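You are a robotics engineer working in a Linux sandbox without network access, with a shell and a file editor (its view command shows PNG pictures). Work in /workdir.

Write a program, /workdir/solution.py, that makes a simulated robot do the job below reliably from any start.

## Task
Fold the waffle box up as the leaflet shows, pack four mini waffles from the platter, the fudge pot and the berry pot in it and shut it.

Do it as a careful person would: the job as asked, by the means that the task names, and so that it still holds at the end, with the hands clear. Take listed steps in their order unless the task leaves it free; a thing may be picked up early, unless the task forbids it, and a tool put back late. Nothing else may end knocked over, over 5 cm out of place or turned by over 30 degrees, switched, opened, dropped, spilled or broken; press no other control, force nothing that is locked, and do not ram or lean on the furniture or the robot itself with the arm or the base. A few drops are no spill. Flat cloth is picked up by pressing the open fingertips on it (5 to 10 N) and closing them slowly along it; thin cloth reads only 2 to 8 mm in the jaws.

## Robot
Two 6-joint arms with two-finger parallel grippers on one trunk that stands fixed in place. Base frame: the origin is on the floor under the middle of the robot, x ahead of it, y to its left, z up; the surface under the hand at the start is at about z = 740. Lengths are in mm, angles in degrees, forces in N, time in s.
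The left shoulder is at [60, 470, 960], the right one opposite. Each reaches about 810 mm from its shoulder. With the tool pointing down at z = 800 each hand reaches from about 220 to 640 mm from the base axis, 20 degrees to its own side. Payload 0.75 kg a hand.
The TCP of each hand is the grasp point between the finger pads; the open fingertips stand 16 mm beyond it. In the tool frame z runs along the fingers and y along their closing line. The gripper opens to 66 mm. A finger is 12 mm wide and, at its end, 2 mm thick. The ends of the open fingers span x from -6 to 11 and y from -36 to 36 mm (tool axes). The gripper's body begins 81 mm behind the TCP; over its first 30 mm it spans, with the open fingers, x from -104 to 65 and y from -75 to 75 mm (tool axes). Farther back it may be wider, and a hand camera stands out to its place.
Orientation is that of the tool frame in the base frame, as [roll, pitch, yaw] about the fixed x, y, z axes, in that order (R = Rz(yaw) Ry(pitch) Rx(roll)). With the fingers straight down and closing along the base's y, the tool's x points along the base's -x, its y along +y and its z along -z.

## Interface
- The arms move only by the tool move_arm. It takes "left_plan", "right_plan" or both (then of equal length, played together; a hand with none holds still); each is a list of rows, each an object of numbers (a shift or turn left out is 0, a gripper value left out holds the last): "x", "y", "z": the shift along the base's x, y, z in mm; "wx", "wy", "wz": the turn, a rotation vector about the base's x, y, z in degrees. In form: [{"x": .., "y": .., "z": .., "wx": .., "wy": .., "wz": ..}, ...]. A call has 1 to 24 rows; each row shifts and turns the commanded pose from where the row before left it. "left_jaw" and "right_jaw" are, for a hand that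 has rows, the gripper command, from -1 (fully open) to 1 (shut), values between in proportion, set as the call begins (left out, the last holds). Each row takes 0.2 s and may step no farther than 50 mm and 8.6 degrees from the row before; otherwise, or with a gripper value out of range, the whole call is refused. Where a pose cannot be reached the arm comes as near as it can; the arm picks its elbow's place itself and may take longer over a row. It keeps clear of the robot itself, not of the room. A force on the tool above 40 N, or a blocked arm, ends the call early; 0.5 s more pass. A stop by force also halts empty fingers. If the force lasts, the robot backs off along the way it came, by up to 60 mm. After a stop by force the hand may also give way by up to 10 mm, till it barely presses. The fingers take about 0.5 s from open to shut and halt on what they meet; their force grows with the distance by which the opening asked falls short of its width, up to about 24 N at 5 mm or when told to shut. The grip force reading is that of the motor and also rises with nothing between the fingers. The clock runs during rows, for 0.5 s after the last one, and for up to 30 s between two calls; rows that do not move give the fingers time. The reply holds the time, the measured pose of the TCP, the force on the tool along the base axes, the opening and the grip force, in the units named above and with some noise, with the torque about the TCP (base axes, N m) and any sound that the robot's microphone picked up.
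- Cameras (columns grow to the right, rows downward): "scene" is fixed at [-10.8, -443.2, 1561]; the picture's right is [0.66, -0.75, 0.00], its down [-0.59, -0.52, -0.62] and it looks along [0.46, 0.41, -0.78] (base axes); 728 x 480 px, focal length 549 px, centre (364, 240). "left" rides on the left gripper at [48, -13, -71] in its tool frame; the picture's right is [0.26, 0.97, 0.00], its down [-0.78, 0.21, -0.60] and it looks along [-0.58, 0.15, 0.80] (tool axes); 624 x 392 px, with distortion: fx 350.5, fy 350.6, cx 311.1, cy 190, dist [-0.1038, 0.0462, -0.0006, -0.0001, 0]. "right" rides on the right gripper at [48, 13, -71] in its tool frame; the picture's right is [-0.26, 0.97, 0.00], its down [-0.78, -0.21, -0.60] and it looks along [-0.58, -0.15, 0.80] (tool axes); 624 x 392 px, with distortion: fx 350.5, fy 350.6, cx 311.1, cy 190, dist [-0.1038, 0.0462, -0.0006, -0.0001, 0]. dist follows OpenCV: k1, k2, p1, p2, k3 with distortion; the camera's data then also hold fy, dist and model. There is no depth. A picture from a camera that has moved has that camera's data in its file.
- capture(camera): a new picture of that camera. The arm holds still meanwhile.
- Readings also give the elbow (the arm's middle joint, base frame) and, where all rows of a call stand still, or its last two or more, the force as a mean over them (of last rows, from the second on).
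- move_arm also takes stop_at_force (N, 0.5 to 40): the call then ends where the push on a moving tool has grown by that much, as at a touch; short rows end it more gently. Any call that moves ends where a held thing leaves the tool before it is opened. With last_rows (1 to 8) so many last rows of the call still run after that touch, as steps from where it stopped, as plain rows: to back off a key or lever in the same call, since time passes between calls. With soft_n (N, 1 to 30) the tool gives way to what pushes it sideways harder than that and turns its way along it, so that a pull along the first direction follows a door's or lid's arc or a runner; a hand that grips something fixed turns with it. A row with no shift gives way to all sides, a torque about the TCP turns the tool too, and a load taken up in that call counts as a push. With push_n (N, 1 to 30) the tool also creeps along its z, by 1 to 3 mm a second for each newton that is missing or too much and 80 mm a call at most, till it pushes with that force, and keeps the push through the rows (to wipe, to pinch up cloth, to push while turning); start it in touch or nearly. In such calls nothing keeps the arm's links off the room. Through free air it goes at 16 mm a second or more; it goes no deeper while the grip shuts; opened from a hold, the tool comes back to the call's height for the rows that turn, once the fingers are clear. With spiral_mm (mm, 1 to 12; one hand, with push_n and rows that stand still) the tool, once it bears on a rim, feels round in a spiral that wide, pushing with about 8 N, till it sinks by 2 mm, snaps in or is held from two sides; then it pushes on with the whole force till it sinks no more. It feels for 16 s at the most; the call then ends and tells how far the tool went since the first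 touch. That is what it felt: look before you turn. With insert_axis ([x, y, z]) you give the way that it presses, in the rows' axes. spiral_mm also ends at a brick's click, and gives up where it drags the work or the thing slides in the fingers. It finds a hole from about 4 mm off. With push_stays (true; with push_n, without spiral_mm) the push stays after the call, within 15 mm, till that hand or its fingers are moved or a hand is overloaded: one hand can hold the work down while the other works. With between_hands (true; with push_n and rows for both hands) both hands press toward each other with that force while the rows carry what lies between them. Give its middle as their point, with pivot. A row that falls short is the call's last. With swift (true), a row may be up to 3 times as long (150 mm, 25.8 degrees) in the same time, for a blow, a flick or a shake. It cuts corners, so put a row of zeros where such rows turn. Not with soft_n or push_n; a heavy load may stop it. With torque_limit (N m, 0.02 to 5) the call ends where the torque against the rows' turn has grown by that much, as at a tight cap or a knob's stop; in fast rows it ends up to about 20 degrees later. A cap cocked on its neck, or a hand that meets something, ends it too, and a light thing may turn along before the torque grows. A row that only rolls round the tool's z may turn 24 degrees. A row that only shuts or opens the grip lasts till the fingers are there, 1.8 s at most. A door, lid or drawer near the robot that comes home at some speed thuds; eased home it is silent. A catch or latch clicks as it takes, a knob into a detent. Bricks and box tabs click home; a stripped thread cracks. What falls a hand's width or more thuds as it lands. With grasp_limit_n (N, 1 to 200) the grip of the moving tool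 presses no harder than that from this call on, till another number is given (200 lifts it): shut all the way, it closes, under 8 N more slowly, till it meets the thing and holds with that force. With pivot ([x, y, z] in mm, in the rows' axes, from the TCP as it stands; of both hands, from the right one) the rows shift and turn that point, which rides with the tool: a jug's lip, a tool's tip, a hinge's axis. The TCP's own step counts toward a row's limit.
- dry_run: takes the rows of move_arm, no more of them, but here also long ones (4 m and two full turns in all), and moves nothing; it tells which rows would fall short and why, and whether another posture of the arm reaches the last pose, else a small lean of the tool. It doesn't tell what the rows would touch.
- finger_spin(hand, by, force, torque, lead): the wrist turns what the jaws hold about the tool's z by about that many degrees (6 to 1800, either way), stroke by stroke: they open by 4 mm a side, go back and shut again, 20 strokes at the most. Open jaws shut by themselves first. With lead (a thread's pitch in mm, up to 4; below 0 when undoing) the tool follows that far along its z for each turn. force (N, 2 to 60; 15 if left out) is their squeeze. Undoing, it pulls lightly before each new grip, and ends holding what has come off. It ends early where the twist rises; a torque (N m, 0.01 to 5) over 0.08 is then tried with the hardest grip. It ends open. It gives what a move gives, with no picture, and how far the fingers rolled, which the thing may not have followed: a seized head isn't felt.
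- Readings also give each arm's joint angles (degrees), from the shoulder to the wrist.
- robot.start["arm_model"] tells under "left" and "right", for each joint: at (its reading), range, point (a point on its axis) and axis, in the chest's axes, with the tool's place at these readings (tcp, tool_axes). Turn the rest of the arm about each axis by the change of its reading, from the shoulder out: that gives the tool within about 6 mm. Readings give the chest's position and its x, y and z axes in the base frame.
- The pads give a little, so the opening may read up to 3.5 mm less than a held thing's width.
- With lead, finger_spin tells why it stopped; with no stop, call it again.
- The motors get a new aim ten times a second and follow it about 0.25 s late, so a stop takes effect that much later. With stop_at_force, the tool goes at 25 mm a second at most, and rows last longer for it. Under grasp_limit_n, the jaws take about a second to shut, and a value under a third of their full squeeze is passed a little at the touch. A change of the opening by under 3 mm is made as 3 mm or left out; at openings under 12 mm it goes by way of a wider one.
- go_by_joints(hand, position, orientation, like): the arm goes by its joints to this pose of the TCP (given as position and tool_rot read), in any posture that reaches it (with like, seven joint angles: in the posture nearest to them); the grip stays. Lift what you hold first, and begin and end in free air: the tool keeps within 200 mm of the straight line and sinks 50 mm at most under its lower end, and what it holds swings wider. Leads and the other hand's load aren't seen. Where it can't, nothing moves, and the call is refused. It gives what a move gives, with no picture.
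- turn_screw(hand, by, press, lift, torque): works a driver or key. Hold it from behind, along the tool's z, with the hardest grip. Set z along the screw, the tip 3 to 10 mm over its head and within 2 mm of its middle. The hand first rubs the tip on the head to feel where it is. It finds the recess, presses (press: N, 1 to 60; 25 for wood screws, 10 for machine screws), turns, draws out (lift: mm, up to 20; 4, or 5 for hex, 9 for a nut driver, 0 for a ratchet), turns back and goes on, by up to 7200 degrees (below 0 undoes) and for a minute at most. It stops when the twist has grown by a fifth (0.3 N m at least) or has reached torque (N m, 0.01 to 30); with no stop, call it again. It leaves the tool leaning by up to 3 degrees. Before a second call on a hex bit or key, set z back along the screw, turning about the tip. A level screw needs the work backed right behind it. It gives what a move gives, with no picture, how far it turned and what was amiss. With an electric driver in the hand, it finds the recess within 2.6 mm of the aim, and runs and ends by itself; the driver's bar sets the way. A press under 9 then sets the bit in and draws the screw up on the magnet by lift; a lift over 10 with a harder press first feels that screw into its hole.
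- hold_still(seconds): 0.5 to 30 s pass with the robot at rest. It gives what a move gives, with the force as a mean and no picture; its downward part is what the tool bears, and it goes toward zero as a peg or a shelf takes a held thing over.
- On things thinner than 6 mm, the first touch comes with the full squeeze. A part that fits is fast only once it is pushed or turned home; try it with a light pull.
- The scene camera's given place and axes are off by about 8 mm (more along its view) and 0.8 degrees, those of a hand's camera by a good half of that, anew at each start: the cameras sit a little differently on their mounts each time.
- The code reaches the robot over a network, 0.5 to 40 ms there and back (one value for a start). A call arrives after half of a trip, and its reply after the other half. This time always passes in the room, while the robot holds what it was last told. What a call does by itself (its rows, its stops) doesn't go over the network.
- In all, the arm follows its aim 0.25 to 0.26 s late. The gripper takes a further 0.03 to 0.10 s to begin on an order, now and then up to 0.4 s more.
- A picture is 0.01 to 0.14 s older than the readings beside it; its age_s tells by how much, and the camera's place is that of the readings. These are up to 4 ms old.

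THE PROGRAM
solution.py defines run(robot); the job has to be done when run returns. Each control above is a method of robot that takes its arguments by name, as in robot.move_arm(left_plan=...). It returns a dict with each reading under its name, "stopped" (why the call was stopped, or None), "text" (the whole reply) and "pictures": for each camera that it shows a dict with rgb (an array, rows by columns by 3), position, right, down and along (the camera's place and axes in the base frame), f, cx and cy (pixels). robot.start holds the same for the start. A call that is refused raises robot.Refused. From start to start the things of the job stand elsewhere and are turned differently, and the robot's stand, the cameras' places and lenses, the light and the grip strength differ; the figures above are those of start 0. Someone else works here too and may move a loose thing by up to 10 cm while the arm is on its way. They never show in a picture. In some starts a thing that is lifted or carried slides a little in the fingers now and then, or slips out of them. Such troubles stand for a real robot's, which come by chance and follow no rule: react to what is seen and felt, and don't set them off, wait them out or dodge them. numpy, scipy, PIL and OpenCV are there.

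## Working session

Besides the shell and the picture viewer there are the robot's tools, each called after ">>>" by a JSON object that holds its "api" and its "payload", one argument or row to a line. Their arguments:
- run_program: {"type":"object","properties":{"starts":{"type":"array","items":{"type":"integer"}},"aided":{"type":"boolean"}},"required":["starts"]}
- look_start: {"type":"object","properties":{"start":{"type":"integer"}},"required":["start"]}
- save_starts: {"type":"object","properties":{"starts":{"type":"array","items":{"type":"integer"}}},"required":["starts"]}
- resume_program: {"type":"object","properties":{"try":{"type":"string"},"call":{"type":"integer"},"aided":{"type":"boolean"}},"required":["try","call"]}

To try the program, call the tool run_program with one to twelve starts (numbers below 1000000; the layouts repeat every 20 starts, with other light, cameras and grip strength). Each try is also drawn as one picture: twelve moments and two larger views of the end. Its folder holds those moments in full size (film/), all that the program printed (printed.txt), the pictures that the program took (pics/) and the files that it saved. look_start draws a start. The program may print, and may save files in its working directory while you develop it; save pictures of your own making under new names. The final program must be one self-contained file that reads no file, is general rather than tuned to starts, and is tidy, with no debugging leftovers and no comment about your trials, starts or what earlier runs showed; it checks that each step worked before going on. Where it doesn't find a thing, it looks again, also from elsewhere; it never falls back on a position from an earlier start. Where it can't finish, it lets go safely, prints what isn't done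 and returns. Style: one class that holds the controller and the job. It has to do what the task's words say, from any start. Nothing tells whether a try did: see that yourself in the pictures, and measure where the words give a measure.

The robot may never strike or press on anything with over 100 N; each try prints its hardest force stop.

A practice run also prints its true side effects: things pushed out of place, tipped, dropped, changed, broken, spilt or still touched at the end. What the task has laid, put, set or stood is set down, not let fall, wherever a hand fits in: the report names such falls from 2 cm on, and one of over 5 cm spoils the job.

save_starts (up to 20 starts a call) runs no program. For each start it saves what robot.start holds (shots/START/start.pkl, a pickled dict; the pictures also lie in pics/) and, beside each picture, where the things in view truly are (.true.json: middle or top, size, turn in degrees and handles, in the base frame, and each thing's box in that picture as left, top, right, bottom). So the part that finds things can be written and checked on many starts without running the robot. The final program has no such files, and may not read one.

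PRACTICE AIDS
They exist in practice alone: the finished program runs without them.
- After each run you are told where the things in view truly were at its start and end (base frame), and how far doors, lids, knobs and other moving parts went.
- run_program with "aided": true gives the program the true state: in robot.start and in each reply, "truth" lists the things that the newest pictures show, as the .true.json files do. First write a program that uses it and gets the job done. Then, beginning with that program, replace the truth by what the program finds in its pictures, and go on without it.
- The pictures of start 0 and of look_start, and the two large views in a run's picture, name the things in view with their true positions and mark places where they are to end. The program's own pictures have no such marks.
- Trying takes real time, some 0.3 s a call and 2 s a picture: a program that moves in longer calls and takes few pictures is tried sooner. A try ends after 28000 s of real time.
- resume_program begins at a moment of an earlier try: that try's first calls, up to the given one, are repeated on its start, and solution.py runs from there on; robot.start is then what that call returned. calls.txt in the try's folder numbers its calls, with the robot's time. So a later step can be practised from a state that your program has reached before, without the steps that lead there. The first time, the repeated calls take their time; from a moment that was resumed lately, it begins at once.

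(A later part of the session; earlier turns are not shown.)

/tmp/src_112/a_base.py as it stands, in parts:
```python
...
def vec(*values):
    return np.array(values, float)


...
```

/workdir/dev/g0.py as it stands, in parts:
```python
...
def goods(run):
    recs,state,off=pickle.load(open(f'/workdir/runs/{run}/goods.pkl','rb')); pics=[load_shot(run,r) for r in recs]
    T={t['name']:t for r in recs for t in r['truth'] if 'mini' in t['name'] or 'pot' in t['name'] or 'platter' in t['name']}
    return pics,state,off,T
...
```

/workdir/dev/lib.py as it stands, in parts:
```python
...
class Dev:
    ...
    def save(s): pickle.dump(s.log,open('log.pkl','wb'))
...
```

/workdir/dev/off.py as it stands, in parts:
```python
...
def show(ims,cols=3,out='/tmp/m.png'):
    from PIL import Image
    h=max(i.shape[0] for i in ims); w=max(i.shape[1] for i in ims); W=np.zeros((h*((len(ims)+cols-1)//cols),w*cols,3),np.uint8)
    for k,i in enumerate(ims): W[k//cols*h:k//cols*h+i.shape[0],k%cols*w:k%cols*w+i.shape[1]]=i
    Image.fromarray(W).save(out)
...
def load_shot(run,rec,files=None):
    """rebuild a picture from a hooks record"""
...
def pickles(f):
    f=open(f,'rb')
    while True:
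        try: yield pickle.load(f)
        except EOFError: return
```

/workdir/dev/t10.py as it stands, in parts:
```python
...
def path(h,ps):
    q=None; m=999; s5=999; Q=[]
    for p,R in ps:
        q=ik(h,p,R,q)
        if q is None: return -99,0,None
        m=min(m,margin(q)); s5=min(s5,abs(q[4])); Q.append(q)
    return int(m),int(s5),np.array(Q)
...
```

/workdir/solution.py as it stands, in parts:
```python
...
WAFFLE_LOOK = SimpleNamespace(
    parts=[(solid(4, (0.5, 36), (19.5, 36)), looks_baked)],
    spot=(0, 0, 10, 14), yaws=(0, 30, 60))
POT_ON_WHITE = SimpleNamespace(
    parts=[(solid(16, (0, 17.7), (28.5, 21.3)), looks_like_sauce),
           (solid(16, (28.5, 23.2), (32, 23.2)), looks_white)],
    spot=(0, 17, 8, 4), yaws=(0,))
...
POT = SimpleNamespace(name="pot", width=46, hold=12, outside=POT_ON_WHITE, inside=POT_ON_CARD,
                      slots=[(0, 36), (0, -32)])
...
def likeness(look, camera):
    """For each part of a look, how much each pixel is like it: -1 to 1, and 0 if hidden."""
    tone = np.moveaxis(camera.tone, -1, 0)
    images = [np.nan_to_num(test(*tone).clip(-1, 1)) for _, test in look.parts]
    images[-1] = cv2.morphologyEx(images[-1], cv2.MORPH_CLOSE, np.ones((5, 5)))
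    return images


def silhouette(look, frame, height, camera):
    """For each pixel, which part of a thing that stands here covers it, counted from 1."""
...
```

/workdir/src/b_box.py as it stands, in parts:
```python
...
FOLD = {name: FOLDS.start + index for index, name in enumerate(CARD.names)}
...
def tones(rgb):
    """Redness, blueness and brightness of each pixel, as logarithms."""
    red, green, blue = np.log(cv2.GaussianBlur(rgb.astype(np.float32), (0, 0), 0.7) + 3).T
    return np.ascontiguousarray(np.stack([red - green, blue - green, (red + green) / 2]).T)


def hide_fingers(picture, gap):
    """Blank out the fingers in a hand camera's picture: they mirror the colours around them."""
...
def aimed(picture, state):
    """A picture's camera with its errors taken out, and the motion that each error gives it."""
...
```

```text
While trying to pack a pot: the pot is no longer where it was.
GAVE UP 17 pack a pot

start 118: the program ran to its end; ended at 1501 s after 835 calls; force stops 0; side effects: none; picture: runs/113_start118/film.png
truly, at the start (base frame, mm): waffle box middle [483.0, 41.0, 741.0], turned -2.0 degrees; mini waffle middle [468.0, -339.0, 758.0], turned -79.0 degrees; waffle box inside top [483.0, 43.0, 743.0], turned -2.0 degrees; mini waffle middle [455.0, -256.0, 758.0], turned -84.0 degrees; mini waffle middle [370.0, -268.0, 758.0], turned -80.0 degrees; mini waffle middle [383.0, -351.0, 758.0], turned -85.0 degrees; fudge pot middle [541.0, -243.0, 764.0], turned -73.0 degrees; berry pot middle [553.0, -326.0, 764.0], turned -93.0 degrees; waffle box left side middle [366.0, 45.0, 741.0], turned to 0.0 degrees (shut 90.0, open 0.0); waffle box left front ear middle [362.0, -78.0, 741.0], turned to -0.0 degrees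 (shut 90.0, open 0.0); waffle box front wall middle [479.0, -81.0, 741.0], turned to -0.0 degrees (shut 90.0, open 0.0); waffle box wall top middle [479.0, -110.0, 741.0], turned to -0.0 degrees (shut 90.0, open 0.0); waffle box inner wall middle [478.0, -138.0, 741.0], turned to 0.0 degrees (shut 90.0, open 0.0); waffle box left back ear middle [369.0, 166.0, 741.0], turned to 0.0 degrees (shut 90.0, open 0.0); platter middle [461.0, -297.0, 744.0], turned -82.0 degrees; waffle box back wall middle [486.0, 163.0, 741.0], turned to -0.0 degrees (shut 90.0, open 0.0)
truly, at the end (base frame, mm): waffle box middle [371.0, -27.0, 741.0], turned 3.0 degrees; mini waffle middle [419.0, 10.0, 753.0], turned -86.0 degrees; waffle box inside top [371.0, -26.0, 743.0], turned 3.0 degrees; mini waffle middle [423.0, -58.0, 753.0], turned -87.0 degrees; mini waffle middle [317.0, 6.0, 753.0], turned -86.0 degrees; mini waffle middle [323.0, -64.0, 753.0], turned -86.0 degrees; fudge pot middle [541.0, -243.0, 764.0], turned -73.0 degrees; berry pot middle [553.0, -326.0, 764.0], turned -93.0 degrees; waffle box lid flap middle [355.0, 255.0, 901.0], turned to 60.9 degrees (shut 90.0, open 0.0); waffle box lid middle [359.0, 184.0, 826.0], turned to -0.7 degrees (shut 90.0, open 0.0); waffle box left lid wing middle [273.0, 170.0, 844.0], turned to 89.8 degrees (shut 90.0, open 0.0); waffle box right lid wing middle [447.0, 180.0, 844.0], turned to 89.0 degrees (shut 90.0, open 0.0); platter middle [461.0, -297.0, 744.0], turned -82.0 degrees; waffle box wall top middle [377.0, -121.0, 793.0], turned to 87.7 degrees (shut 90.0, open 0.0); waffle box front wall middle [377.0, -124.0, 767.0], turned to 89.4 degrees (shut 90.0, open 0.0); waffle box inner wall middle [377.0, -117.0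, 768.0], turned to 91.5 degrees (shut 90.0, open 0.0)
truly, parts that move: waffle box left side turns from 90 (shut) to 0 (open) degrees: 0 at the start, 0 to 144.1 on the way, 89.7 at the end; waffle box left front ear turns from 90 (shut) to 0 (open) degrees: -0 at the start, -18.1 to 146.9 on the way, 89.6 at the end; waffle box front wall turns from 90 (shut) to 0 (open) degrees: -0 at the start, -0.2 to 90.6 on the way, 89.4 at the end; waffle box wall top turns from 90 (shut) to 0 (open) degrees: -0 at the start, -0 to 98.1 on the way, 87.7 at the end; waffle box inner wall turns from 90 (shut) to 0 (open) degrees: 0 at the start, -1.5 to 108.8 on the way, 91.5 at the end; waffle box left back ear turns from 90 (shut) to 0 (open) degrees: 0 at the start, -18.4 to 147 on the way, 87.8 at the end; waffle box back wall turns from 90 (shut) to 0 (open) degrees: -0 at the start, -0.7 to 36.7 on the way, 36.7 at the end; waffle box left lid wing turns from 90 (shut) to 0 (open) degrees: 0 at the start, -1.2 to 150.2 on the way, 89.8 at the end
While trying to pack a pot: the pot is no longer where it was.
While trying to pack a pot: the pot is no longer where it was.
While trying to pack a pot: the pot is no longer where it was.
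While trying to pack a pot: the pot is no longer where it was.
GAVE UP 17 pack a pot

start 119: the program ran to its end; ended at 892 s after 530 calls; force stops 0; side effects: none; picture: runs/113_start119/film.png
truly, at the start (base frame, mm): waffle box middle [451.0, 22.0, 741.0], turned -5.0 degrees; mini waffle middle [465.0, -320.0, 758.0], turned -80.0 degrees; waffle box inside top [451.0, 23.0, 743.0], turned -5.0 degrees; mini waffle middle [379.0, -331.0, 758.0], turned -86.0 degrees; mini waffle middle [455.0, -237.0, 758.0], turned -85.0 degrees; mini waffle middle [369.0, -247.0, 758.0], turned -81.0 degrees; fudge pot middle [540.0, -227.0, 764.0], turned -74.0 degrees; berry pot middle [550.0, -310.0, 764.0], turned -94.0 degrees; waffle box left side middle [334.0, 31.0, 741.0], turned to 0.0 degrees (shut 90.0, open 0.0); waffle box left front ear middle [325.0, -91.0, 741.0], turned to -0.0 degrees (shut 90.0, open 0.0); waffle box left back ear middle [344.0, 153.0, 741.0], turned to 0.0 degrees (shut 90.0, open 0.0); waffle box front wall middle [441.0, -100.0, 741.0], turned to -0.0 degrees (shut 90.0, open 0.0); waffle box back wall middle [461.0, 144.0, 741.0], turned to -0.0 degrees (shut 90.0, open 0.0); waffle box wall top middle [439.0, -129.0, 741.0], turned to -0.0 degrees (shut 90.0, open 0.0); platter middle [459.0, -279.0, 744.0], turned -83.0 degrees; waffle box inner wall middle [437.0, -157.0, 741.0], turned to 0.0 degrees (shut 90.0, open 0.0)
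truly, at the end (base frame, mm): waffle box middle [365.0, 78.0, 741.0], turned 6.0 degrees; mini waffle middle [465.0, -320.0, 758.0], turned -80.0 degrees; waffle box inside top [365.0, 80.0, 743.0], turned 6.0 degrees; mini waffle middle [379.0, -331.0, 758.0], turned -86.0 degrees; mini waffle middle [455.0, -237.0, 758.0], turned -85.0 degrees; mini waffle middle [369.0, -247.0, 758.0], turned -81.0 degrees; fudge pot middle [540.0, -227.0, 764.0], turned -74.0 degrees; berry pot middle [550.0, -310.0, 764.0], turned -94.0 degrees; waffle box lid flap middle [329.0, 428.0, 742.0], turned to 0.3 degrees (shut 90.0, open 0.0); waffle box lid middle [340.0, 316.0, 742.0], turned to -0.0 degrees (shut 90.0, open 0.0); waffle box right lid wing middle [447.0, 330.0, 742.0], turned to 0.2 degrees (shut 90.0, open 0.0); waffle box left lid wing middle [234.0, 308.0, 742.0], turned to 0.2 degrees (shut 90.0, open 0.0); platter middle [459.0, -279.0, 744.0], turned -83.0 degrees; waffle box left back ear middle [255.0, 189.0, 767.0], turned to -8.5 degrees (shut 90.0, open 0.0); waffle box back wall middle [352.0, 199.0, 742.0], turned to 0.0 degrees (shut 90.0, open 0.0); waffle box right back ear middle [469.0, 211.0, 742.0], turned to 0.4 degrees (shut 90.0, open 0.0)
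truly, parts that move: waffle box left side turns from 90 (shut) to 0 (open) degrees: 0 at the start, 0 to 144.9 on the way, 85.2 at the end; waffle box left front ear turns from 90 (shut) to 0 (open) degrees: -0 at the start, -20.2 to 0.1 on the way, -8.4 at the end; waffle box left back ear turns from 90 (shut) to 0 (open) degrees: 0 at the start, -20.6 to 0.1 on the way, -8.5 at the end; waffle box front wall turns from 90 (shut) to 0 (open) degrees: -0 at the start, -0 to 0.4 on the way, 0.2 at the end; waffle box back wall turns from 90 (shut) to 0 (open) degrees: -0 at the start, -0.1 to 0.6 on the way, 0 at the end; waffle box wall top turns from 90 (shut) to 0 (open) degrees: -0 at the start, -0 to 0.2 on the way, 0.2 at the end; waffle box inner wall turns from 90 (shut) to 0 (open) degrees: 0 at the start, 0 to 0 on the way, 0 at the end; waffle box left lid wing turns from 90 (shut) to 0 (open) degrees: 0 at the start, 0 to 0.2 on the way, 0.2 at the end
While trying to fold the far side up: the far side does not lift off the table.
While trying to fold the far side up: the far side does not lift off the table.
While trying to fold the far side up: the far side does not lift off the table.
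While trying to fold the far side up: the far side does not lift off the table.
GAVE UP 2 fold the far side up

start 120: the program ran to its end; ended at 899 s after 531 calls; force stops 0; side effects: none; picture: runs/113_start120/film.png
truly, at the start (base frame, mm): waffle box middle [478.0, 57.0, 741.0], turned 1.0 degrees; mini waffle middle [482.0, -252.0, 758.0], turned -79.0 degrees; waffle box inside top [478.0, 59.0, 743.0], turned 1.0 degrees; mini waffle middle [417.0, -353.0, 758.0], turned -80.0 degrees; mini waffle middle [501.0, -334.0, 758.0], turned -74.0 degrees; mini waffle middle [398.0, -272.0, 758.0], turned -75.0 degrees; fudge pot middle [566.0, -233.0, 764.0], turned -68.0 degrees; berry pot middle [585.0, -315.0, 764.0], turned -88.0 degrees; platter middle [490.0, -293.0, 744.0], turned -77.0 degrees; waffle box left side middle [361.0, 55.0, 741.0], turned to 0.0 degrees (shut 90.0, open 0.0); waffle box left front ear middle [363.0, -67.0, 741.0], turned to -0.0 degrees (shut 90.0, open 0.0); waffle box inner wall middle [481.0, -123.0, 741.0], turned to 0.0 degrees (shut 90.0, open 0.0); waffle box left back ear middle [359.0, 177.0, 741.0], turned to 0.0 degrees (shut 90.0, open 0.0); waffle box wall top middle [480.0, -94.0, 741.0], turned to -0.0 degrees (shut 90.0, open 0.0); waffle box front wall middle [480.0, -65.0, 741.0], turned to -0.0 degrees (shut 90.0, open 0.0); waffle box back wall middle [476.0, 179.0, 741.0], turned to -0.0 degrees (shut 90.0, open 0.0)
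truly, at the end (base frame, mm): waffle box middle [369.0, 86.0, 741.0], turned 3.0 degrees; mini waffle middle [482.0, -252.0, 758.0], turned -79.0 degrees; waffle box inside top [369.0, 88.0, 743.0], turned 3.0 degrees; mini waffle middle [417.0, -353.0, 758.0], turned -80.0 degrees; mini waffle middle [501.0, -334.0, 758.0], turned -74.0 degrees; mini waffle middle [398.0, -272.0, 758.0], turned -75.0 degrees; fudge pot middle [566.0, -233.0, 764.0], turned -68.0 degrees; berry pot middle [585.0, -315.0, 764.0], turned -88.0 degrees; waffle box lid flap middle [354.0, 438.0, 742.0], turned to 0.4 degrees (shut 90.0, open 0.0); waffle box lid middle [359.0, 325.0, 742.0], turned to -0.0 degrees (shut 90.0, open 0.0); waffle box left lid wing middle [251.0, 324.0, 742.0], turned to 0.2 degrees (shut 90.0, open 0.0); waffle box right lid wing middle [465.0, 333.0, 742.0], turned to 0.2 degrees (shut 90.0, open 0.0); waffle box left back ear middle [267.0, 203.0, 767.0], turned to -6.5 degrees (shut 90.0, open 0.0); platter middle [490.0, -293.0, 744.0], turned -77.0 degrees; waffle box back wall middle [364.0, 208.0, 742.0], turned to 0.0 degrees (shut 90.0, open 0.0); waffle box right back ear middle [481.0, 213.0, 742.0], turned to 0.5 degrees (shut 90.0, open 0.0)
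truly, parts that move: waffle box left side turns from 90 (shut) to 0 (open) degrees: 0 at the start, 0 to 143.8 on the way, 84.9 at the end; waffle box left front ear turns from 90 (shut) to 0 (open) degrees: -0 at the start, -17.5 to 0.1 on the way, -6.2 at the end; waffle box inner wall turns from 90 (shut) to 0 (open) degrees: 0 at the start, 0 to 0.1 on the way, 0.1 at the end; waffle box left back ear turns from 90 (shut) to 0 (open) degrees: 0 at the start, -17.8 to 0.1 on the way, -6.5 at the end; waffle box wall top turns from 90 (shut) to 0 (open) degrees: -0 at the start, -0 to 0.3 on the way, 0.3 at the end; waffle box front wall turns from 90 (shut) to 0 (open) degrees: -0 at the start, -0 to 0.4 on the way, 0 at the end; waffle box back wall turns from 90 (shut) to 0 (open) degrees: -0 at the start, -0.2 to 0.2 on the way, 0 at the end; waffle box left lid wing turns from 90 (shut) to 0 (open) degrees: 0 at the start, 0 to 0.3 on the way, 0.2 at the end
While trying to fold the far side up: the far side does not lift off the table.
While trying to fold the far side up: the far side does not lift off the table.
While trying to fold the far side up: the far side does not lift off the table.
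While trying to fold the far side up: the far side does not lift off the table.
GAVE UP 2 fold the far side up

start 121: the program ran to its end; ended at 1570 s after 864 calls; force stops 0; side effects: none; picture: runs/113_start121/film.png
truly, at the start (base frame, mm): waffle box middle [486.0, 53.0, 741.0], turned -7.0 degrees; mini waffle middle [416.0, -368.0, 758.0], turned -79.0 degrees; waffle box inside top [486.0, 55.0, 743.0], turned -7.0 degrees; mini waffle middle [479.0, -266.0, 758.0], turned -78.0 degrees; mini waffle middle [499.0, -348.0, 758.0], turned -73.0 degrees; mini waffle middle [395.0, -287.0, 758.0], turned -74.0 degrees; fudge pot middle [562.0, -245.0, 764.0], turned -67.0 degrees; berry pot middle [582.0, -327.0, 764.0], turned -87.0 degrees; waffle box left front ear middle [355.0, -55.0, 741.0], turned to -0.0 degrees (shut 90.0, open 0.0); waffle box left side middle [369.0, 66.0, 741.0], turned to 0.0 degrees (shut 90.0, open 0.0); waffle box front wall middle [472.0, -69.0, 741.0], turned to -0.0 degrees (shut 90.0, open 0.0); waffle box wall top middle [468.0, -97.0, 741.0], turned to -0.0 degrees (shut 90.0, open 0.0); waffle box left back ear middle [383.0, 187.0, 741.0], turned to 0.0 degrees (shut 90.0, open 0.0); platter middle [488.0, -307.0, 744.0], turned -76.0 degrees; waffle box inner wall middle [465.0, -126.0, 741.0], turned to 0.0 degrees (shut 90.0, open 0.0); waffle box back wall middle [500.0, 174.0, 741.0], turned to -0.0 degrees (shut 90.0, open 0.0)
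truly, at the end (base frame, mm): waffle box middle [375.0, -32.0, 741.0], turned 3.0 degrees; mini waffle middle [428.0, 6.0, 753.0], turned -87.0 degrees; waffle box inside top [375.0, -30.0, 743.0], turned 3.0 degrees; mini waffle middle [430.0, -62.0, 753.0], turned -87.0 degrees; mini waffle middle [321.0, 1.0, 753.0], turned -87.0 degrees; mini waffle middle [325.0, -67.0, 753.0], turned -87.0 degrees; fudge pot middle [562.0, -245.0, 764.0], turned -67.0 degrees; berry pot middle [582.0, -327.0, 764.0], turned -87.0 degrees; waffle box lid flap middle [358.0, 253.0, 898.0], turned to 60.2 degrees (shut 90.0, open 0.0); waffle box lid middle [363.0, 180.0, 824.0], turned to -0.8 degrees (shut 90.0, open 0.0); waffle box left lid wing middle [276.0, 167.0, 843.0], turned to 90.2 degrees (shut 90.0, open 0.0); waffle box right lid wing middle [450.0, 177.0, 843.0], turned to 90.6 degrees (shut 90.0, open 0.0); platter middle [488.0, -307.0, 744.0], turned -76.0 degrees; waffle box wall top middle [381.0, -125.0, 793.0], turned to 89.8 degrees (shut 90.0, open 0.0); waffle box front wall middle [381.0, -129.0, 767.0], turned to 89.4 degrees (shut 90.0, open 0.0); waffle box inner wall middle [381.0, -121.0, 767.0], turned to 89.4 degrees (shut 90.0, open 0.0)
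truly, parts that move: waffle box left front ear turns from 90 (shut) to 0 (open) degrees: -0 at the start, -13.8 to 146.6 on the way, 89.6 at the end; waffle box left side turns from 90 (shut) to 0 (open) degrees: 0 at the start, 0 to 142.7 on the way, 90.6 at the end; waffle box front wall turns from 90 (shut) to 0 (open) degrees: -0 at the start, -0.2 to 90.6 on the way, 89.4 at the end; waffle box wall top turns from 90 (shut) to 0 (open) degrees: -0 at the start, -0 to 97.8 on the way, 89.8 at the end; waffle box left back ear turns from 90 (shut) to 0 (open) degrees: 0 at the start, -14.1 to 146.2 on the way, 87.3 at the end; waffle box inner wall turns from 90 (shut) to 0 (open) degrees: 0 at the start, -1.4 to 101.5 on the way, 89.4 at the end; waffle box back wall turns from 90 (shut) to 0 (open) degrees: -0 at the start, -0.8 to 36.3 on the way, 36.1 at the end; waffle box left lid wing turns from 90 (shut) to 0 (open) degrees: 0 at the start, -1.1 to 150.9 on the way, 90.2 at the end
While trying to pack a pot: the pot is no longer where it was.
While trying to pack a pot: the pot is no longer where it was.
While trying to pack a pot: the pot is no longer where it was.
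While trying to pack a pot: the pot is no longer where it was.
GAVE UP 17 pack a pot

start 122: the program ran to its end; ended at 1377 s after 767 calls; force stops 0; side effects: none; picture: runs/113_start122/film.png
truly, at the start (base frame, mm): waffle box middle [441.0, 104.0, 741.0], turned -8.0 degrees; mini waffle middle [466.0, -248.0, 758.0], turned -94.0 degrees; waffle box inside top [441.0, 106.0, 743.0], turned -8.0 degrees; mini waffle middle [378.0, -329.0, 758.0], turned -95.0 degrees; mini waffle middle [464.0, -332.0, 758.0], turned -89.0 degrees; mini waffle middle [381.0, -245.0, 758.0], turned -90.0 degrees; fudge pot middle [552.0, -251.0, 764.0], turned -83.0 degrees; berry pot middle [550.0, -335.0, 764.0], turned -103.0 degrees; waffle box left front ear middle [307.0, 0.0, 741.0], turned to -0.0 degrees (shut 90.0, open 0.0); waffle box front wall middle [423.0, -17.0, 741.0], turned to -0.0 degrees (shut 90.0, open 0.0); waffle box wall top middle [419.0, -45.0, 741.0], turned to -0.0 degrees (shut 90.0, open 0.0); waffle box left side middle [325.0, 121.0, 741.0], turned to 0.0 degrees (shut 90.0, open 0.0); waffle box inner wall middle [415.0, -74.0, 741.0], turned to 0.0 degrees (shut 90.0, open 0.0); platter middle [464.0, -290.0, 744.0], turned -92.0 degrees; waffle box right front ear middle [539.0, -34.0, 741.0], turned to -0.0 degrees (shut 90.0, open 0.0); waffle box right side middle [557.0, 87.0, 741.0], turned to 0.0 degrees (shut 90.0, open 0.0)
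truly, at the end (base frame, mm): waffle box middle [375.0, -28.0, 741.0], turned 3.0 degrees; mini waffle middle [425.0, 10.0, 753.0], turned -86.0 degrees; waffle box inside top [375.0, -26.0, 743.0], turned 3.0 degrees; mini waffle middle [430.0, -59.0, 753.0], turned -87.0 degrees; mini waffle middle [322.0, 5.0, 753.0], turned -86.0 degrees; mini waffle middle [326.0, -64.0, 753.0], turned -87.0 degrees; fudge pot middle [552.0, -251.0, 764.0], turned -83.0 degrees; berry pot middle [550.0, -335.0, 764.0], turned -103.0 degrees; waffle box lid flap middle [359.0, 255.0, 900.0], turned to 61.0 degrees (shut 90.0, open 0.0); waffle box lid middle [363.0, 183.0, 826.0], turned to -0.7 degrees (shut 90.0, open 0.0); waffle box left lid wing middle [277.0, 170.0, 844.0], turned to 90.4 degrees (shut 90.0, open 0.0); waffle box right lid wing middle [451.0, 179.0, 844.0], turned to 90.0 degrees (shut 90.0, open 0.0); platter middle [464.0, -290.0, 744.0], turned -92.0 degrees; waffle box wall top middle [380.0, -121.0, 793.0], turned to 86.3 degrees (shut 90.0, open 0.0); waffle box front wall middle [380.0, -125.0, 767.0], turned to 89.5 degrees (shut 90.0, open 0.0); waffle box inner wall middle [380.0, -118.0, 768.0], turned to 92.9 degrees (shut 90.0, open 0.0)
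truly, parts that move: waffle box left front ear turns from 90 (shut) to 0 (open) degrees: -0 at the start, -18.3 to 146.5 on the way, 89.6 at the end; waffle box front wall turns from 90 (shut) to 0 (open) degrees: -0 at the start, -0.2 to 90.6 on the way, 89.5 at the end; waffle box wall top turns from 90 (shut) to 0 (open) degrees: -0 at the start, -0 to 97.8 on the way, 86.3 at the end; waffle box left side turns from 90 (shut) to 0 (open) degrees: 0 at the start, 0 to 144.1 on the way, 89.9 at the end; waffle box inner wall turns from 90 (shut) to 0 (open) degrees: 0 at the start, -1.5 to 104.1 on the way, 92.9 at the end; waffle box right front ear turns from 90 (shut) to 0 (open) degrees: -0 at the start, -19.6 to 146.7 on the way, 89.6 at the end; waffle box right side turns from 90 (shut) to 0 (open) degrees: 0 at the start, 0 to 144.6 on the way, 89.8 at the end; waffle box left lid wing turns from 90 (shut) to 0 (open) degrees: 0 at the start, -1.4 to 151.2 on the way, 90.4 at the end
While trying to pack a pot: the pot is no longer where it was.
While trying to pack a pot: the pot is no longer where it was.
While trying to pack a pot: the pot is no longer where it was.
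While trying to pack a pot: the pot is no longer where it was.
GAVE UP 17 pack a pot

start 123: the program ran to its end; ended at 1545 s after 867 calls; force stops 0; side effects: none; picture: runs/113_start123/film.png
truly, at the start (base frame, mm): waffle box middle [473.0, 55.0, 741.0], turned -14.0 degrees; mini waffle middle [399.0, -221.0, 758.0], turned -96.0 degrees; waffle box inside top [473.0, 56.0, 743.0], turned -14.0 degrees; mini waffle middle [387.0, -305.0, 758.0], turned -101.0 degrees; mini waffle middle [472.0, -317.0, 758.0], turned -95.0 degrees; mini waffle middle [484.0, -234.0, 758.0], turned -100.0 degrees; fudge pot middle [569.0, -246.0, 764.0], turned -89.0 degrees; berry pot middle [557.0, -329.0, 764.0], turned -109.0 degrees; waffle box left front ear middle [329.0, -35.0, 741.0], turned to -0.0 degrees (shut 90.0, open 0.0); platter middle [477.0, -275.0, 744.0], turned -98.0 degrees; waffle box left side middle [359.0, 84.0, 741.0], turned to 0.0 degrees (shut 90.0, open 0.0); waffle box front wall middle [442.0, -64.0, 741.0], turned to -0.0 degrees (shut 90.0, open 0.0); waffle box wall top middle [435.0, -92.0, 741.0], turned to -0.0 degrees (shut 90.0, open 0.0); waffle box inner wall middle [428.0, -119.0, 741.0], turned to 0.0 degrees (shut 90.0, open 0.0); waffle box left back ear middle [389.0, 202.0, 741.0], turned to 0.0 degrees (shut 90.0, open 0.0); waffle box right front ear middle [556.0, -93.0, 741.0], turned to -0.0 degrees (shut 90.0, open 0.0)
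truly, at the end (base frame, mm): waffle box middle [373.0, -32.0, 741.0], turned 3.0 degrees; mini waffle middle [420.0, 6.0, 753.0], turned -88.0 degrees; waffle box inside top [373.0, -30.0, 743.0], turned 3.0 degrees; mini waffle middle [424.0, -63.0, 753.0], turned -88.0 degrees; mini waffle middle [320.0, 1.0, 753.0], turned -87.0 degrees; mini waffle middle [326.0, -69.0, 753.0], turned -87.0 degrees; fudge pot middle [574.0, -241.0, 764.0], turned -90.0 degrees; berry pot middle [561.0, -324.0, 764.0], turned -110.0 degrees; waffle box lid flap middle [359.0, 253.0, 898.0], turned to 60.7 degrees (shut 90.0, open 0.0); waffle box lid middle [363.0, 181.0, 825.0], turned to -0.8 degrees (shut 90.0, open 0.0); waffle box left lid wing middle [276.0, 168.0, 843.0], turned to 90.4 degrees (shut 90.0, open 0.0); waffle box right lid wing middle [450.0, 176.0, 843.0], turned to 89.5 degrees (shut 90.0, open 0.0); platter middle [482.0, -268.0, 744.0], turned -99.0 degrees; waffle box wall top middle [378.0, -125.0, 793.0], turned to 89.2 degrees (shut 90.0, open 0.0); waffle box front wall middle [378.0, -128.0, 767.0], turned to 89.4 degrees (shut 90.0, open 0.0); waffle box inner wall middle [378.0, -121.0, 767.0], turned to 90.0 degrees (shut 90.0, open 0.0)
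truly, parts that move: waffle box left front ear turns from 90 (shut) to 0 (open) degrees: -0 at the start, -16.2 to 146.3 on the way, 89.6 at the end; waffle box left side turns from 90 (shut) to 0 (open) degrees: 0 at the start, 0 to 143.4 on the way, 89.9 at the end; waffle box front wall turns from 90 (shut) to 0 (open) degrees: -0 at the start, -0.2 to 90.6 on the way, 89.4 at the end; waffle box wall top turns from 90 (shut) to 0 (open) degrees: -0 at the start, -0 to 98.1 on the way, 89.2 at the end; waffle box inner wall turns from 90 (shut) to 0 (open) degrees: 0 at the start, -1.5 to 109.2 on the way, 90 at the end; waffle box left back ear turns from 90 (shut) to 0 (open) degrees: 0 at the start, -16.6 to 146.9 on the way, 87.7 at the end; waffle box right front ear turns from 90 (shut) to 0 (open) degrees: -0 at the start, -19.3 to 146.7 on the way, 89.6 at the end; waffle box left lid wing turns from 90 (shut) to 0 (open) degrees: 0 at the start, -1.4 to 151.2 on the way, 90.4 at the end
While trying to pack a pot: the pot is no longer where it was.
While trying to pack a pot: the pot is no longer where it was.
While trying to pack a pot: the pot is no longer where it was.
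While trying to pack a pot: the pot is no longer where it was.
GAVE UP 17 pack a pot
```

```bash
cd /workdir
for s in 112 113 116 117 121 122; do echo "-- $s"; grep -E "^ERR" runs/113_start$s/log.txt | cut -c1-70 | uniq -c; grep -E "sight" runs/113_start$s/trace.txt | tail -7 | tr -s ' ' | tr '\n' ';'; echo; done; cat dev/q5.py
```

```text
-- 112
      1 ERR pack:1573 pick_up:1824 pick_up:1532 sight:1827 sight:1520 the pot 
      3 ERR pack:1573 pick_up:1824 pick_up:1534 sight:1827 sight:1520 the pot 
ERR pack:1573 pick_up:1824 pick_up:1534 sight:1827 sight:1520 the pot is no longer where it was; #803 sight [-0.5 -1. ]; #805 sight None;ERR pack:1573 pick_up:1824 pick_up:1534 sight:1827 sight:1520 the pot is no longer where it was; #826 sight [-1. 1.]; #828 sight None;ERR pack:1573 pick_up:1824 pick_up:1534 sight:1827 sight:1520 the pot is no longer where it was;
-- 113
      4 ERR pack:1573 pick_up:1824 pick_up:1534 sight:1827 sight:1520 the pot 
ERR pack:1573 pick_up:1824 pick_up:1534 sight:1827 sight:1520 the pot is no longer where it was; #769 sight [1.5 1. ]; #771 sight None;ERR pack:1573 pick_up:1824 pick_up:1534 sight:1827 sight:1520 the pot is no longer where it was; #795 sight [2. 0.]; #797 sight None;ERR pack:1573 pick_up:1824 pick_up:1534 sight:1827 sight:1520 the pot is no longer where it was;
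-- 116
      4 ERR pack:1573 pick_up:1824 pick_up:1534 sight:1827 sight:1520 the pot 
ERR pack:1573 pick_up:1824 pick_up:1534 sight:1827 sight:1520 the pot is no longer where it was; #787 sight [1.5 0. ]; #789 sight None;ERR pack:1573 pick_up:1824 pick_up:1534 sight:1827 sight:1520 the pot is no longer where it was; #810 sight [0. 1.]; #812 sight None;ERR pack:1573 pick_up:1824 pick_up:1534 sight:1827 sight:1520 the pot is no longer where it was;
-- 117
      4 ERR pack:1573 pick_up:1824 pick_up:1534 sight:1827 sight:1520 the pot 
ERR pack:1573 pick_up:1824 pick_up:1534 sight:1827 sight:1520 the pot is no longer where it was; #765 sight [0.5 0.5]; #767 sight None;ERR pack:1573 pick_up:1824 pick_up:1534 sight:1827 sight:1520 the pot is no longer where it was; #788 sight [0.5 0.5]; #790 sight None;ERR pack:1573 pick_up:1824 pick_up:1534 sight:1827 sight:1520 the pot is no longer where it was;
-- 121
      4 ERR pack:1573 pick_up:1824 pick_up:1534 sight:1827 sight:1520 the pot 
ERR pack:1573 pick_up:1824 pick_up:1534 sight:1827 sight:1520 the pot is no longer where it was; #828 sight [0.5 0.5]; #830 sight None;ERR pack:1573 pick_up:1824 pick_up:1534 sight:1827 sight:1520 the pot is no longer where it was; #851 sight [1. 0.]; #853 sight None;ERR pack:1573 pick_up:1824 pick_up:1534 sight:1827 sight:1520 the pot is no longer where it was;
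-- 122
      4 ERR pack:1573 pick_up:1824 pick_up:1534 sight:1827 sight:1520 the pot 
ERR pack:1573 pick_up:1824 pick_up:1534 sight:1827 sight:1520 the pot is no longer where it was; #731 sight [1. 0.]; #733 sight None;ERR pack:1573 pick_up:1824 pick_up:1534 sight:1827 sight:1520 the pot is no longer where it was; #754 sight [0.5 1.5]; #756 sight None;ERR pack:1573 pick_up:1824 pick_up:1534 sight:1827 sight:1520 the pot is no longer where it was;
from off import *
run=sys.argv[1]; ns=[int(a) for a in sys.argv[2:]]; ims=[]
for r in pickles(f'/workdir/runs/{run}/shots.pkl'):
    if r['n'] in ns:
        p=load_shot(run,r); st=r['state']; B=turn(st[2]*Z)[:2,:2]
        print(r['n'],r['name'],r['by'],' '.join(t['name'][0]+'(%.0f %.0f %.0f|%.0f %d)'%(*((vec(*t['centre'][:2])-st[:2])@B),t['centre'][2]-740,t['yaw']-st[2],t['tilt']) for t in r['truth'] if 'mini' in t['name'] or 'pot' in t['name'] or 'platter' in t['name']))
        im=p.rgb if p.name!='scene' else cv2.resize(p.rgb,(595,392))
        cv2.putText(im,str(r['n']),(5,20),0,0.7,(255,0,0),2); ims.append(im)
show(ims,3)
```

```bash
cd /workdir/dev; sed -n '30,60p' off.py; cat > q11.py <<'E'
from off import *
ims=[]
for run,pick in (('113_start113',[769,771]),('113_start115',None),('111_start17',None)):
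    R=[r for r in pickles(f'/workdir/runs/{run}/shots.pkl') if r['by']=='pick_up']
    R=[r for r in R if r['n'] in pick] if pick else R[-6:-4]
    for r in R:
        p=load_shot(run,r); cam=aimed(p,r['state']); L=likeness(POT.outside,cam)
        print(run,r['n'],r['palette'])
        ims+=[p.rgb,np.dstack([(L[0].clip(0,1)*255),(L[1].clip(0,1)*255),(L[1].clip(0,1)*255)]).astype(np.uint8)]
show(ims,4); from PIL import Image; i=Image.open('/tmp/m.png'); i.resize((i.width*2//3,i.height*2//3)).save('/tmp/m.png')
E
python3 q11.py
```

```text
    allp=[f for f in sorted(glob.glob(f'/workdir/runs/{run}/pics/*.png'),key=lambda f:int(f.split('/')[-1].split('_')[0])) if not f.split('/')[-1].startswith('000_')]
    f=allp[caps.index(rec['n'])-len(caps)]
    assert rec['name'] in f,(f,rec['name'])
    rgb=np.array(Image.open(f).convert('RGB'))
    p=SimpleNamespace(**rec,rgb=rgb,file=f); p.tone=tones(rgb)
    if p.name!='scene': hide_fingers(p,rec['gap'])
    table,warm=rec['palette']; p.tone=((p.tone-table)/vec(warm,warm,1)).astype(np.float32)
    return p
def pickles(f):
    f=open(f,'rb')
    while True:
        try: yield pickle.load(f)
        except EOFError: return
113_start113 769 (array([-0.28, -0.16,  4.89], dtype=float32), np.float64(0.6242903918027878))
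113_start113 771 (array([-0.29, -0.16,  4.95], dtype=float32), np.float64(0.6242903918027878))
113_start115 702 (array([-0.27, -0.15,  5.  ], dtype=float32), np.float64(0.5646921098232269))
113_start115 704 (array([-0.27, -0.16,  5.  ], dtype=float32), np.float64(0.5646921098232269))
111_start17 376 (array([-0.2 , -0.18,  5.01], dtype=float32), np.float64(0.4721657335758209))
111_start17 378 (array([-0.2 , -0.19,  4.99], dtype=float32), np.float64(0.4721657335758209))
```

View /tmp/m.png

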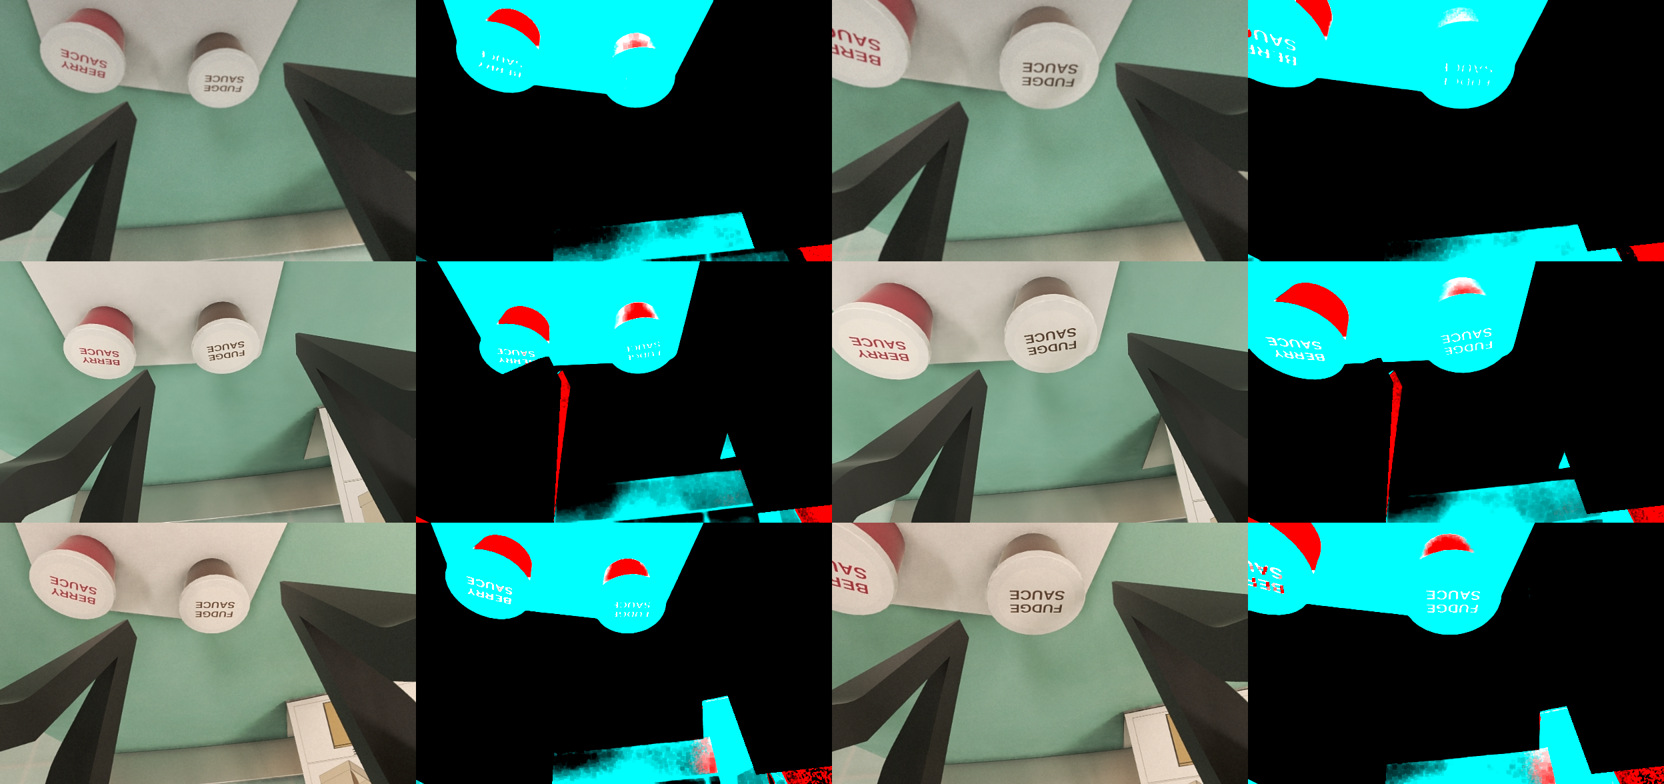

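```bash
cd /workdir/dev; grep -A14 "^def palette" /tmp/src_103/b_box.py; cat > q12.py <<'E'
from off import *
for s in (112,113,114,115,116,117):
    R=list(pickles(f'/workdir/runs/113_start{s}/shots.pkl'))
    for cam in ('scene','left','right'):
        out=[]
        for by in ('calibrate','look','seek','pick_up'):
            w=np.array([r['palette'][1] for r in R if r['name']==cam and r['by']==by])
            if len(w): out.append('%s %.2f/%.2f/%.2f'%(by,*np.percentile(w,(0,50,100))))
        print(s,cam,*out)
E
python3 q12.py
```

```text
def palette(camera, tone):
    """The green table's tone and how much warmer the card is, or None if too little shows."""
    seen = sample(tone, project(camera, table_grid((300, 700), (-520, 520), 4))).reshape(-1, 3)
    lit = seen[seen[:, 2] > 4.2]
    if len(lit) < 300 or (greenest := np.sort(lit[:, 0])[299]) > -0.05:
        return None
    table = np.median(lit[lit[:, 0] < greenest + 0.16], 0)
    warmth = (seen - table) @ (X - Y)
    card = warmth[(warmth > 0.3) & (warmth < 0.75)]
    return table, np.median(card) if len(card) > 300 else 0.44


def card_and_table(tone):
    """Warmth (0 on the table, 1 on the card), and which tones are card and which table."""
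    red, blue, bright = np.moveaxis(tone, -1, 0)
112 scene calibrate 0.53/0.53/0.53 look 0.51/0.53/0.66
112 left calibrate 0.50/0.51/0.56 look 0.50/0.56/0.66
112 right calibrate 0.45/0.53/0.57 look 0.55/0.64/0.69 seek 0.53/0.62/0.66 pick_up 0.50/0.60/0.66
113 scene calibrate 0.53/0.53/0.53 look 0.53/0.57/0.67
113 left calibrate 0.44/0.52/0.56 look 0.46/0.55/0.63
113 right calibrate 0.39/0.48/0.53 look 0.53/0.63/0.69 seek 0.51/0.59/0.62 pick_up 0.49/0.56/0.62
114 scene calibrate 0.46/0.46/0.47 look 0.46/0.50/0.63
114 left calibrate 0.43/0.46/0.50 look 0.44/0.50/0.62
114 right calibrate 0.40/0.48/0.51 look 0.48/0.58/0.67 seek 0.50/0.55/0.57 pick_up 0.50/0.54/0.57
115 scene calibrate 0.50/0.50/0.50 look 0.49/0.52/0.65
115 left calibrate 0.46/0.47/0.55 look 0.50/0.56/0.64
115 right calibrate 0.42/0.48/0.52 look 0.50/0.60/0.67 seek 0.49/0.50/0.64 pick_up 0.43/0.50/0.64
116 scene calibrate 0.53/0.53/0.53 look 0.50/0.54/0.65
116 left calibrate 0.51/0.53/0.58 look 0.54/0.58/0.64
116 right calibrate 0.43/0.54/0.57 look 0.54/0.63/0.67 seek 0.54/0.59/0.62 pick_up 0.48/0.56/0.62
117 scene calibrate 0.48/0.48/0.48 look 0.48/0.52/0.65
117 left calibrate 0.45/0.47/0.53 look 0.48/0.55/0.64
117 right calibrate 0.40/0.49/0.52 look 0.51/0.62/0.67 seek 0.53/0.60/0.64 pick_up 0.51/0.57/0.64
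```

```bash
cd /workdir/dev; cat > g1.py <<'E'
# collect goods pictures with truth: /tmp/goods.pkl
from off import *
import os
out=[]
for run in sorted(glob.glob('/workdir/runs/103_*')+glob.glob('/workdir/runs/111_*')+glob.glob('/workdir/runs/113_*')+glob.glob('/workdir/runs/112_*')):
    run=os.path.basename(run)
    if not os.path.exists(f'/workdir/runs/{run}/shots.pkl'): continue
    R=list(pickles(f'/workdir/runs/{run}/shots.pkl'))
    G=[r['state'][:2]-t['centre'][:2] for r in R if r['by']=='look' for t in r['truth'] if t['name']=='waffle box']
    if not G: continue
    g=np.median(G,0); w=np.median([r['palette'][1] for r in R if r['by']=='calibrate' and r['name']=='right'])
    n=0; seen=set()
    for r in R:
        if r['name']=='right' and (r['by'] in('seek','pick_up') or r['by']=='look' and abs(r['state'][FOLD['flap']])>40 and r['state'][FOLD['lid']]<20):
            key=(r['by'],tuple(np.round(r['joints']/2)),len(r['truth']))
            if key in seen and r['by']!='look': continue
            seen.add(key)
            p=load_shot(run,r); out.append(dict(r,run=run,file=p.file,gauge=g,flat=w)); n+=1
    print(run,n,g,round(w,2),end='; ')
pickle.dump(out,open('/tmp/goods.pkl','wb')); print(len(out))
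E
python3 g1.py
```

```text
103_start0 18 [ 1.69 -2.3 ] 0.48; 103_start12 18 [-5.    3.12] 0.5; 103_start13 17 [-0.39 -2.81] 0.48; 103_start18 17 [ 1.26 -1.63] 0.57; 103_start19 5 [-2.65 -0.09] 0.54; 103_start2 16 [-3.38 -1.99] 0.47; 103_start21 16 [-6.89  0.06] 0.43; 103_start24 20 [-1.3  -1.12] 0.43; 103_start35 20 [6.43 2.18] 0.39; 103_start5 16 [-0.98 -1.86] 0.43; 111_start0 27 [ 0.99 -1.74] 0.48; 111_start12 22 [-4.95  3.44] 0.5; 111_start16 20 [ 6.74 -0.88] 0.4; 111_start17 22 [ 6.9  -0.41] 0.46; 111_start19 21 [-2.64 -0.05] 0.54; 111_start36 20 [ 6.43 -0.28] 0.38; 112_start100 5 [ 2.51 -1.24] 0.44; 112_start101 5 [-7.07  0.89] 0.42; 112_start102 5 [-4.56 -0.68] 0.53; 112_start103 5 [0.49 0.29] 0.53; 112_start104 5 [-0.88 -0.61] 0.53; 112_start105 5 [-2.56 -0.97] 0.5; 112_start106 5 [-3.62 -2.86] 0.39; 112_start107 5 [ 6.32 -2.17] 0.53; 112_start108 5 [1.75 2.  ] 0.37; 112_start109 5 [ 0.54 -3.36] 0.43; 112_start110 5 [-0.92 -7.24] 0.47; 112_start111 5 [ 0.15 -1.06] 0.49; 113_start112 28 [-5.69  3.71] 0.53; 113_start113 34 [-1.  -2.5] 0.48; 113_start114 28 [6.63 3.49] 0.48; 113_start115 31 [6.78 1.71] 0.48; 113_start116 30 [6.61 1.  ] 0.54; 113_start117 27 [ 6.91 -1.66] 0.49; 113_start118 27 [ 0.67 -0.53] 0.41; 113_start119 0 [-1.7   1.45] 0.54; 113_start120 0 [ 3.61 -2.65] 0.5; 113_start121 28 [-7.37  0.47] 0.39; 113_start122 25 [-4.29 -1.56] 0.49; 113_start123 29 [1.   1.05] 0.52; 642
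```

```bash
cd /workdir/dev; cat > g2.py <<'E'
from off import *
D=pickle.load(open('/tmp/goods.pkl','rb'))
def load(r,warm=None):
    rgb=np.array(Image.open(r['file']).convert('RGB')); p=SimpleNamespace(**r,rgb=rgb); p.tone=tones(rgb); hide_fingers(p,r['gap'])
    w=r['flat'] if warm is None else warm
    p.tone=((p.tone-r['palette'][0])/vec(w,w,1)).astype(np.float32); return aimed(p,r['state'])
def goods(r):
    return [SimpleNamespace(name=t['name'].split()[0],frame=vec(*(r['gauge']+t['centre'][:2]),t['yaw']),height=t['centre'][2]-740-(10 if 'mini' in t['name'] else 16),tilt=t['tilt']) for t in r['truth'] if 'mini' in t['name'] or 'pot' in t['name']]
if __name__=='__main__':
    S={}
    for r in D:
        if r['by']=='look': continue
        cam=load(r,1.0); T=goods(r); sil={id(t):silhouette(WAFFLE_LOOK if t.name=='mini' else POT_ON_WHITE,t.frame,t.height,cam) for t in T}
        for t in T:
            if t.height<6 or t.height>10: continue
            others=sum((sil[id(o)]>0) for o in T if o is not t)>0 if len(T)>1 else np.zeros(cam.tone.shape[:2],bool)
            for k in (1,2):
                m=cv2.erode(((sil[id(t)]==k)&~others).astype(np.uint8),np.ones((5,5)))>0
                v=cam.tone[m]; v=v[np.isfinite(v[:,0])]
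                if len(v)>15: S.setdefault((t.name,k,r['by']),[]).append(np.r_[np.median(v,0),r['flat']])
                if k==1 and t.name!='mini':
                    ring=(cv2.dilate((sil[id(t)]==1).astype(np.uint8),np.ones((17,17)))>0)&~(cv2.dilate((sil[id(t)]>0).astype(np.uint8),np.ones((7,7)))>0)&~others
                    v=cam.tone[ring]; v=v[np.isfinite(v[:,0])]; v=v[v[:,0]>0.1]
                    if len(v)>15: 
                        d=v[:,0]-v[:,1]-0.2*v[:,2]; S.setdefault(('ring',0,r['by']),[]).append(np.r_[v[np.argsort(d)[int(.9*len(v))]],r['flat']])
    pickle.dump(S,open('/tmp/S.pkl','wb'))
    for k,v in sorted(S.items()):
        v=np.array(v); P=lambda x:'%5.2f %5.2f %5.2f'%tuple(np.percentile(x,(1,50,99)))
        print(k,len(v),'\n    abs red',P(v[:,0]),'blue',P(v[:,1]),'br',P(v[:,2]),'r-b',P(v[:,0]-v[:,1]),'\n    nrm red',P(v[:,0]/v[:,3]),'blue',P(v[:,1]/v[:,3]),'test',P((v[:,0]-v[:,1])/v[:,3]-0.4*v[:,2]),'abs test',P(v[:,0]-v[:,1]-0.2*v[:,2]))
E
python3 g2.py
```

```text
('berry', 1, 'pick_up') 374 
    abs red  0.33  0.99  1.09 blue  0.08  0.14  0.18 br -0.73 -0.47  0.31 r-b  0.23  0.85  0.93 
    nrm red  0.72  2.04  2.60 blue  0.20  0.29  0.37 test  0.37  1.96  2.48 abs test  0.16  0.95  1.04
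('berry', 1, 'seek') 75 
    abs red  0.40  0.91  1.03 blue  0.09  0.12  0.16 br -0.57 -0.40  0.23 r-b  0.30  0.79  0.87 
    nrm red  0.85  1.85  2.39 blue  0.20  0.26  0.31 test  0.54  1.78  2.33 abs test  0.26  0.87  0.95
('berry', 2, 'pick_up') 374 
    abs red  0.19  0.27  0.33 blue  0.06  0.09  0.15 br  0.23  0.36  0.48 r-b  0.09  0.17  0.24 
    nrm red  0.44  0.57  0.66 blue  0.14  0.19  0.29 test  0.08  0.24  0.34 abs test  0.03  0.10  0.16
('berry', 2, 'seek') 75 
    abs red  0.21  0.27  0.31 blue  0.06  0.08  0.13 br  0.27  0.36  0.43 r-b  0.12  0.18  0.24 
    nrm red  0.51  0.56  0.60 blue  0.14  0.18  0.24 test  0.12  0.24  0.30 abs test  0.06  0.11  0.16
('fudge', 1, 'pick_up') 260 
    abs red  0.22  0.45  0.52 blue -0.09 -0.04  0.10 br -1.04 -0.68  0.34 r-b  0.19  0.50  0.57 
    nrm red  0.49  0.95  1.14 blue -0.24 -0.09  0.22 test  0.30  1.33  1.63 abs test  0.14  0.64  0.73
('fudge', 1, 'seek') 73 
    abs red  0.34  0.44  0.50 blue -0.08 -0.03  0.05 br -0.84 -0.70 -0.10 r-b  0.29  0.47  0.53 
    nrm red  0.72  0.93  1.09 blue -0.21 -0.07  0.11 test  0.65  1.27  1.59 abs test  0.31  0.62  0.69
('fudge', 2, 'pick_up') 282 
    abs red  0.15  0.26  0.32 blue  0.01  0.08  0.13 br  0.03  0.34  0.46 r-b  0.11  0.18  0.25 
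    nrm red  0.33  0.55  0.65 blue  0.03  0.18  0.26 test  0.10  0.24  0.38 abs test  0.05  0.11  0.18
('fudge', 2, 'seek') 73 
    abs red  0.21  0.27  0.31 blue  0.05  0.08  0.12 br  0.25  0.32  0.41 r-b  0.13  0.19  0.25 
    nrm red  0.50  0.55  0.60 blue  0.12  0.17  0.23 test  0.13  0.27  0.33 abs test  0.07  0.12  0.17
('mini', 1, 'pick_up') 683 
    abs red  0.42  0.57  0.65 blue -0.65 -0.60 -0.47 br -0.55 -0.00  0.18 r-b  0.98  1.16  1.25 
    nrm red  1.04  1.17  1.39 blue -1.62 -1.24 -0.99 test  2.08  2.44  2.98 abs test  0.98  1.16  1.28
('mini', 1, 'seek') 221 
    abs red  0.42  0.54  0.61 blue -0.62 -0.58 -0.47 br -0.24  0.04  0.18 r-b  0.94  1.11  1.20 
    nrm red  0.98  1.12  1.21 blue -1.61 -1.21 -0.90 test  1.97  2.32  2.79 abs test  0.95  1.11  1.21
('ring', 0, 'pick_up') 673 
    abs red  0.19  0.29  0.88 blue -0.08  0.06  0.14 br -0.98  0.06  0.27 r-b  0.15  0.24  0.77 
    nrm red  0.46  0.60  2.10 blue -0.17  0.13  0.29 test  0.29  0.46  2.06 abs test  0.12  0.22  0.88
('ring', 0, 'seek') 148 
    abs red  0.20  0.27  0.39 blue  0.04  0.06  0.10 br -0.00  0.14  0.27 r-b  0.14  0.21  0.30 
    nrm red  0.50  0.56  0.82 blue  0.10  0.14  0.20 test  0.28  0.37  0.60 abs test  0.11  0.17  0.29
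```

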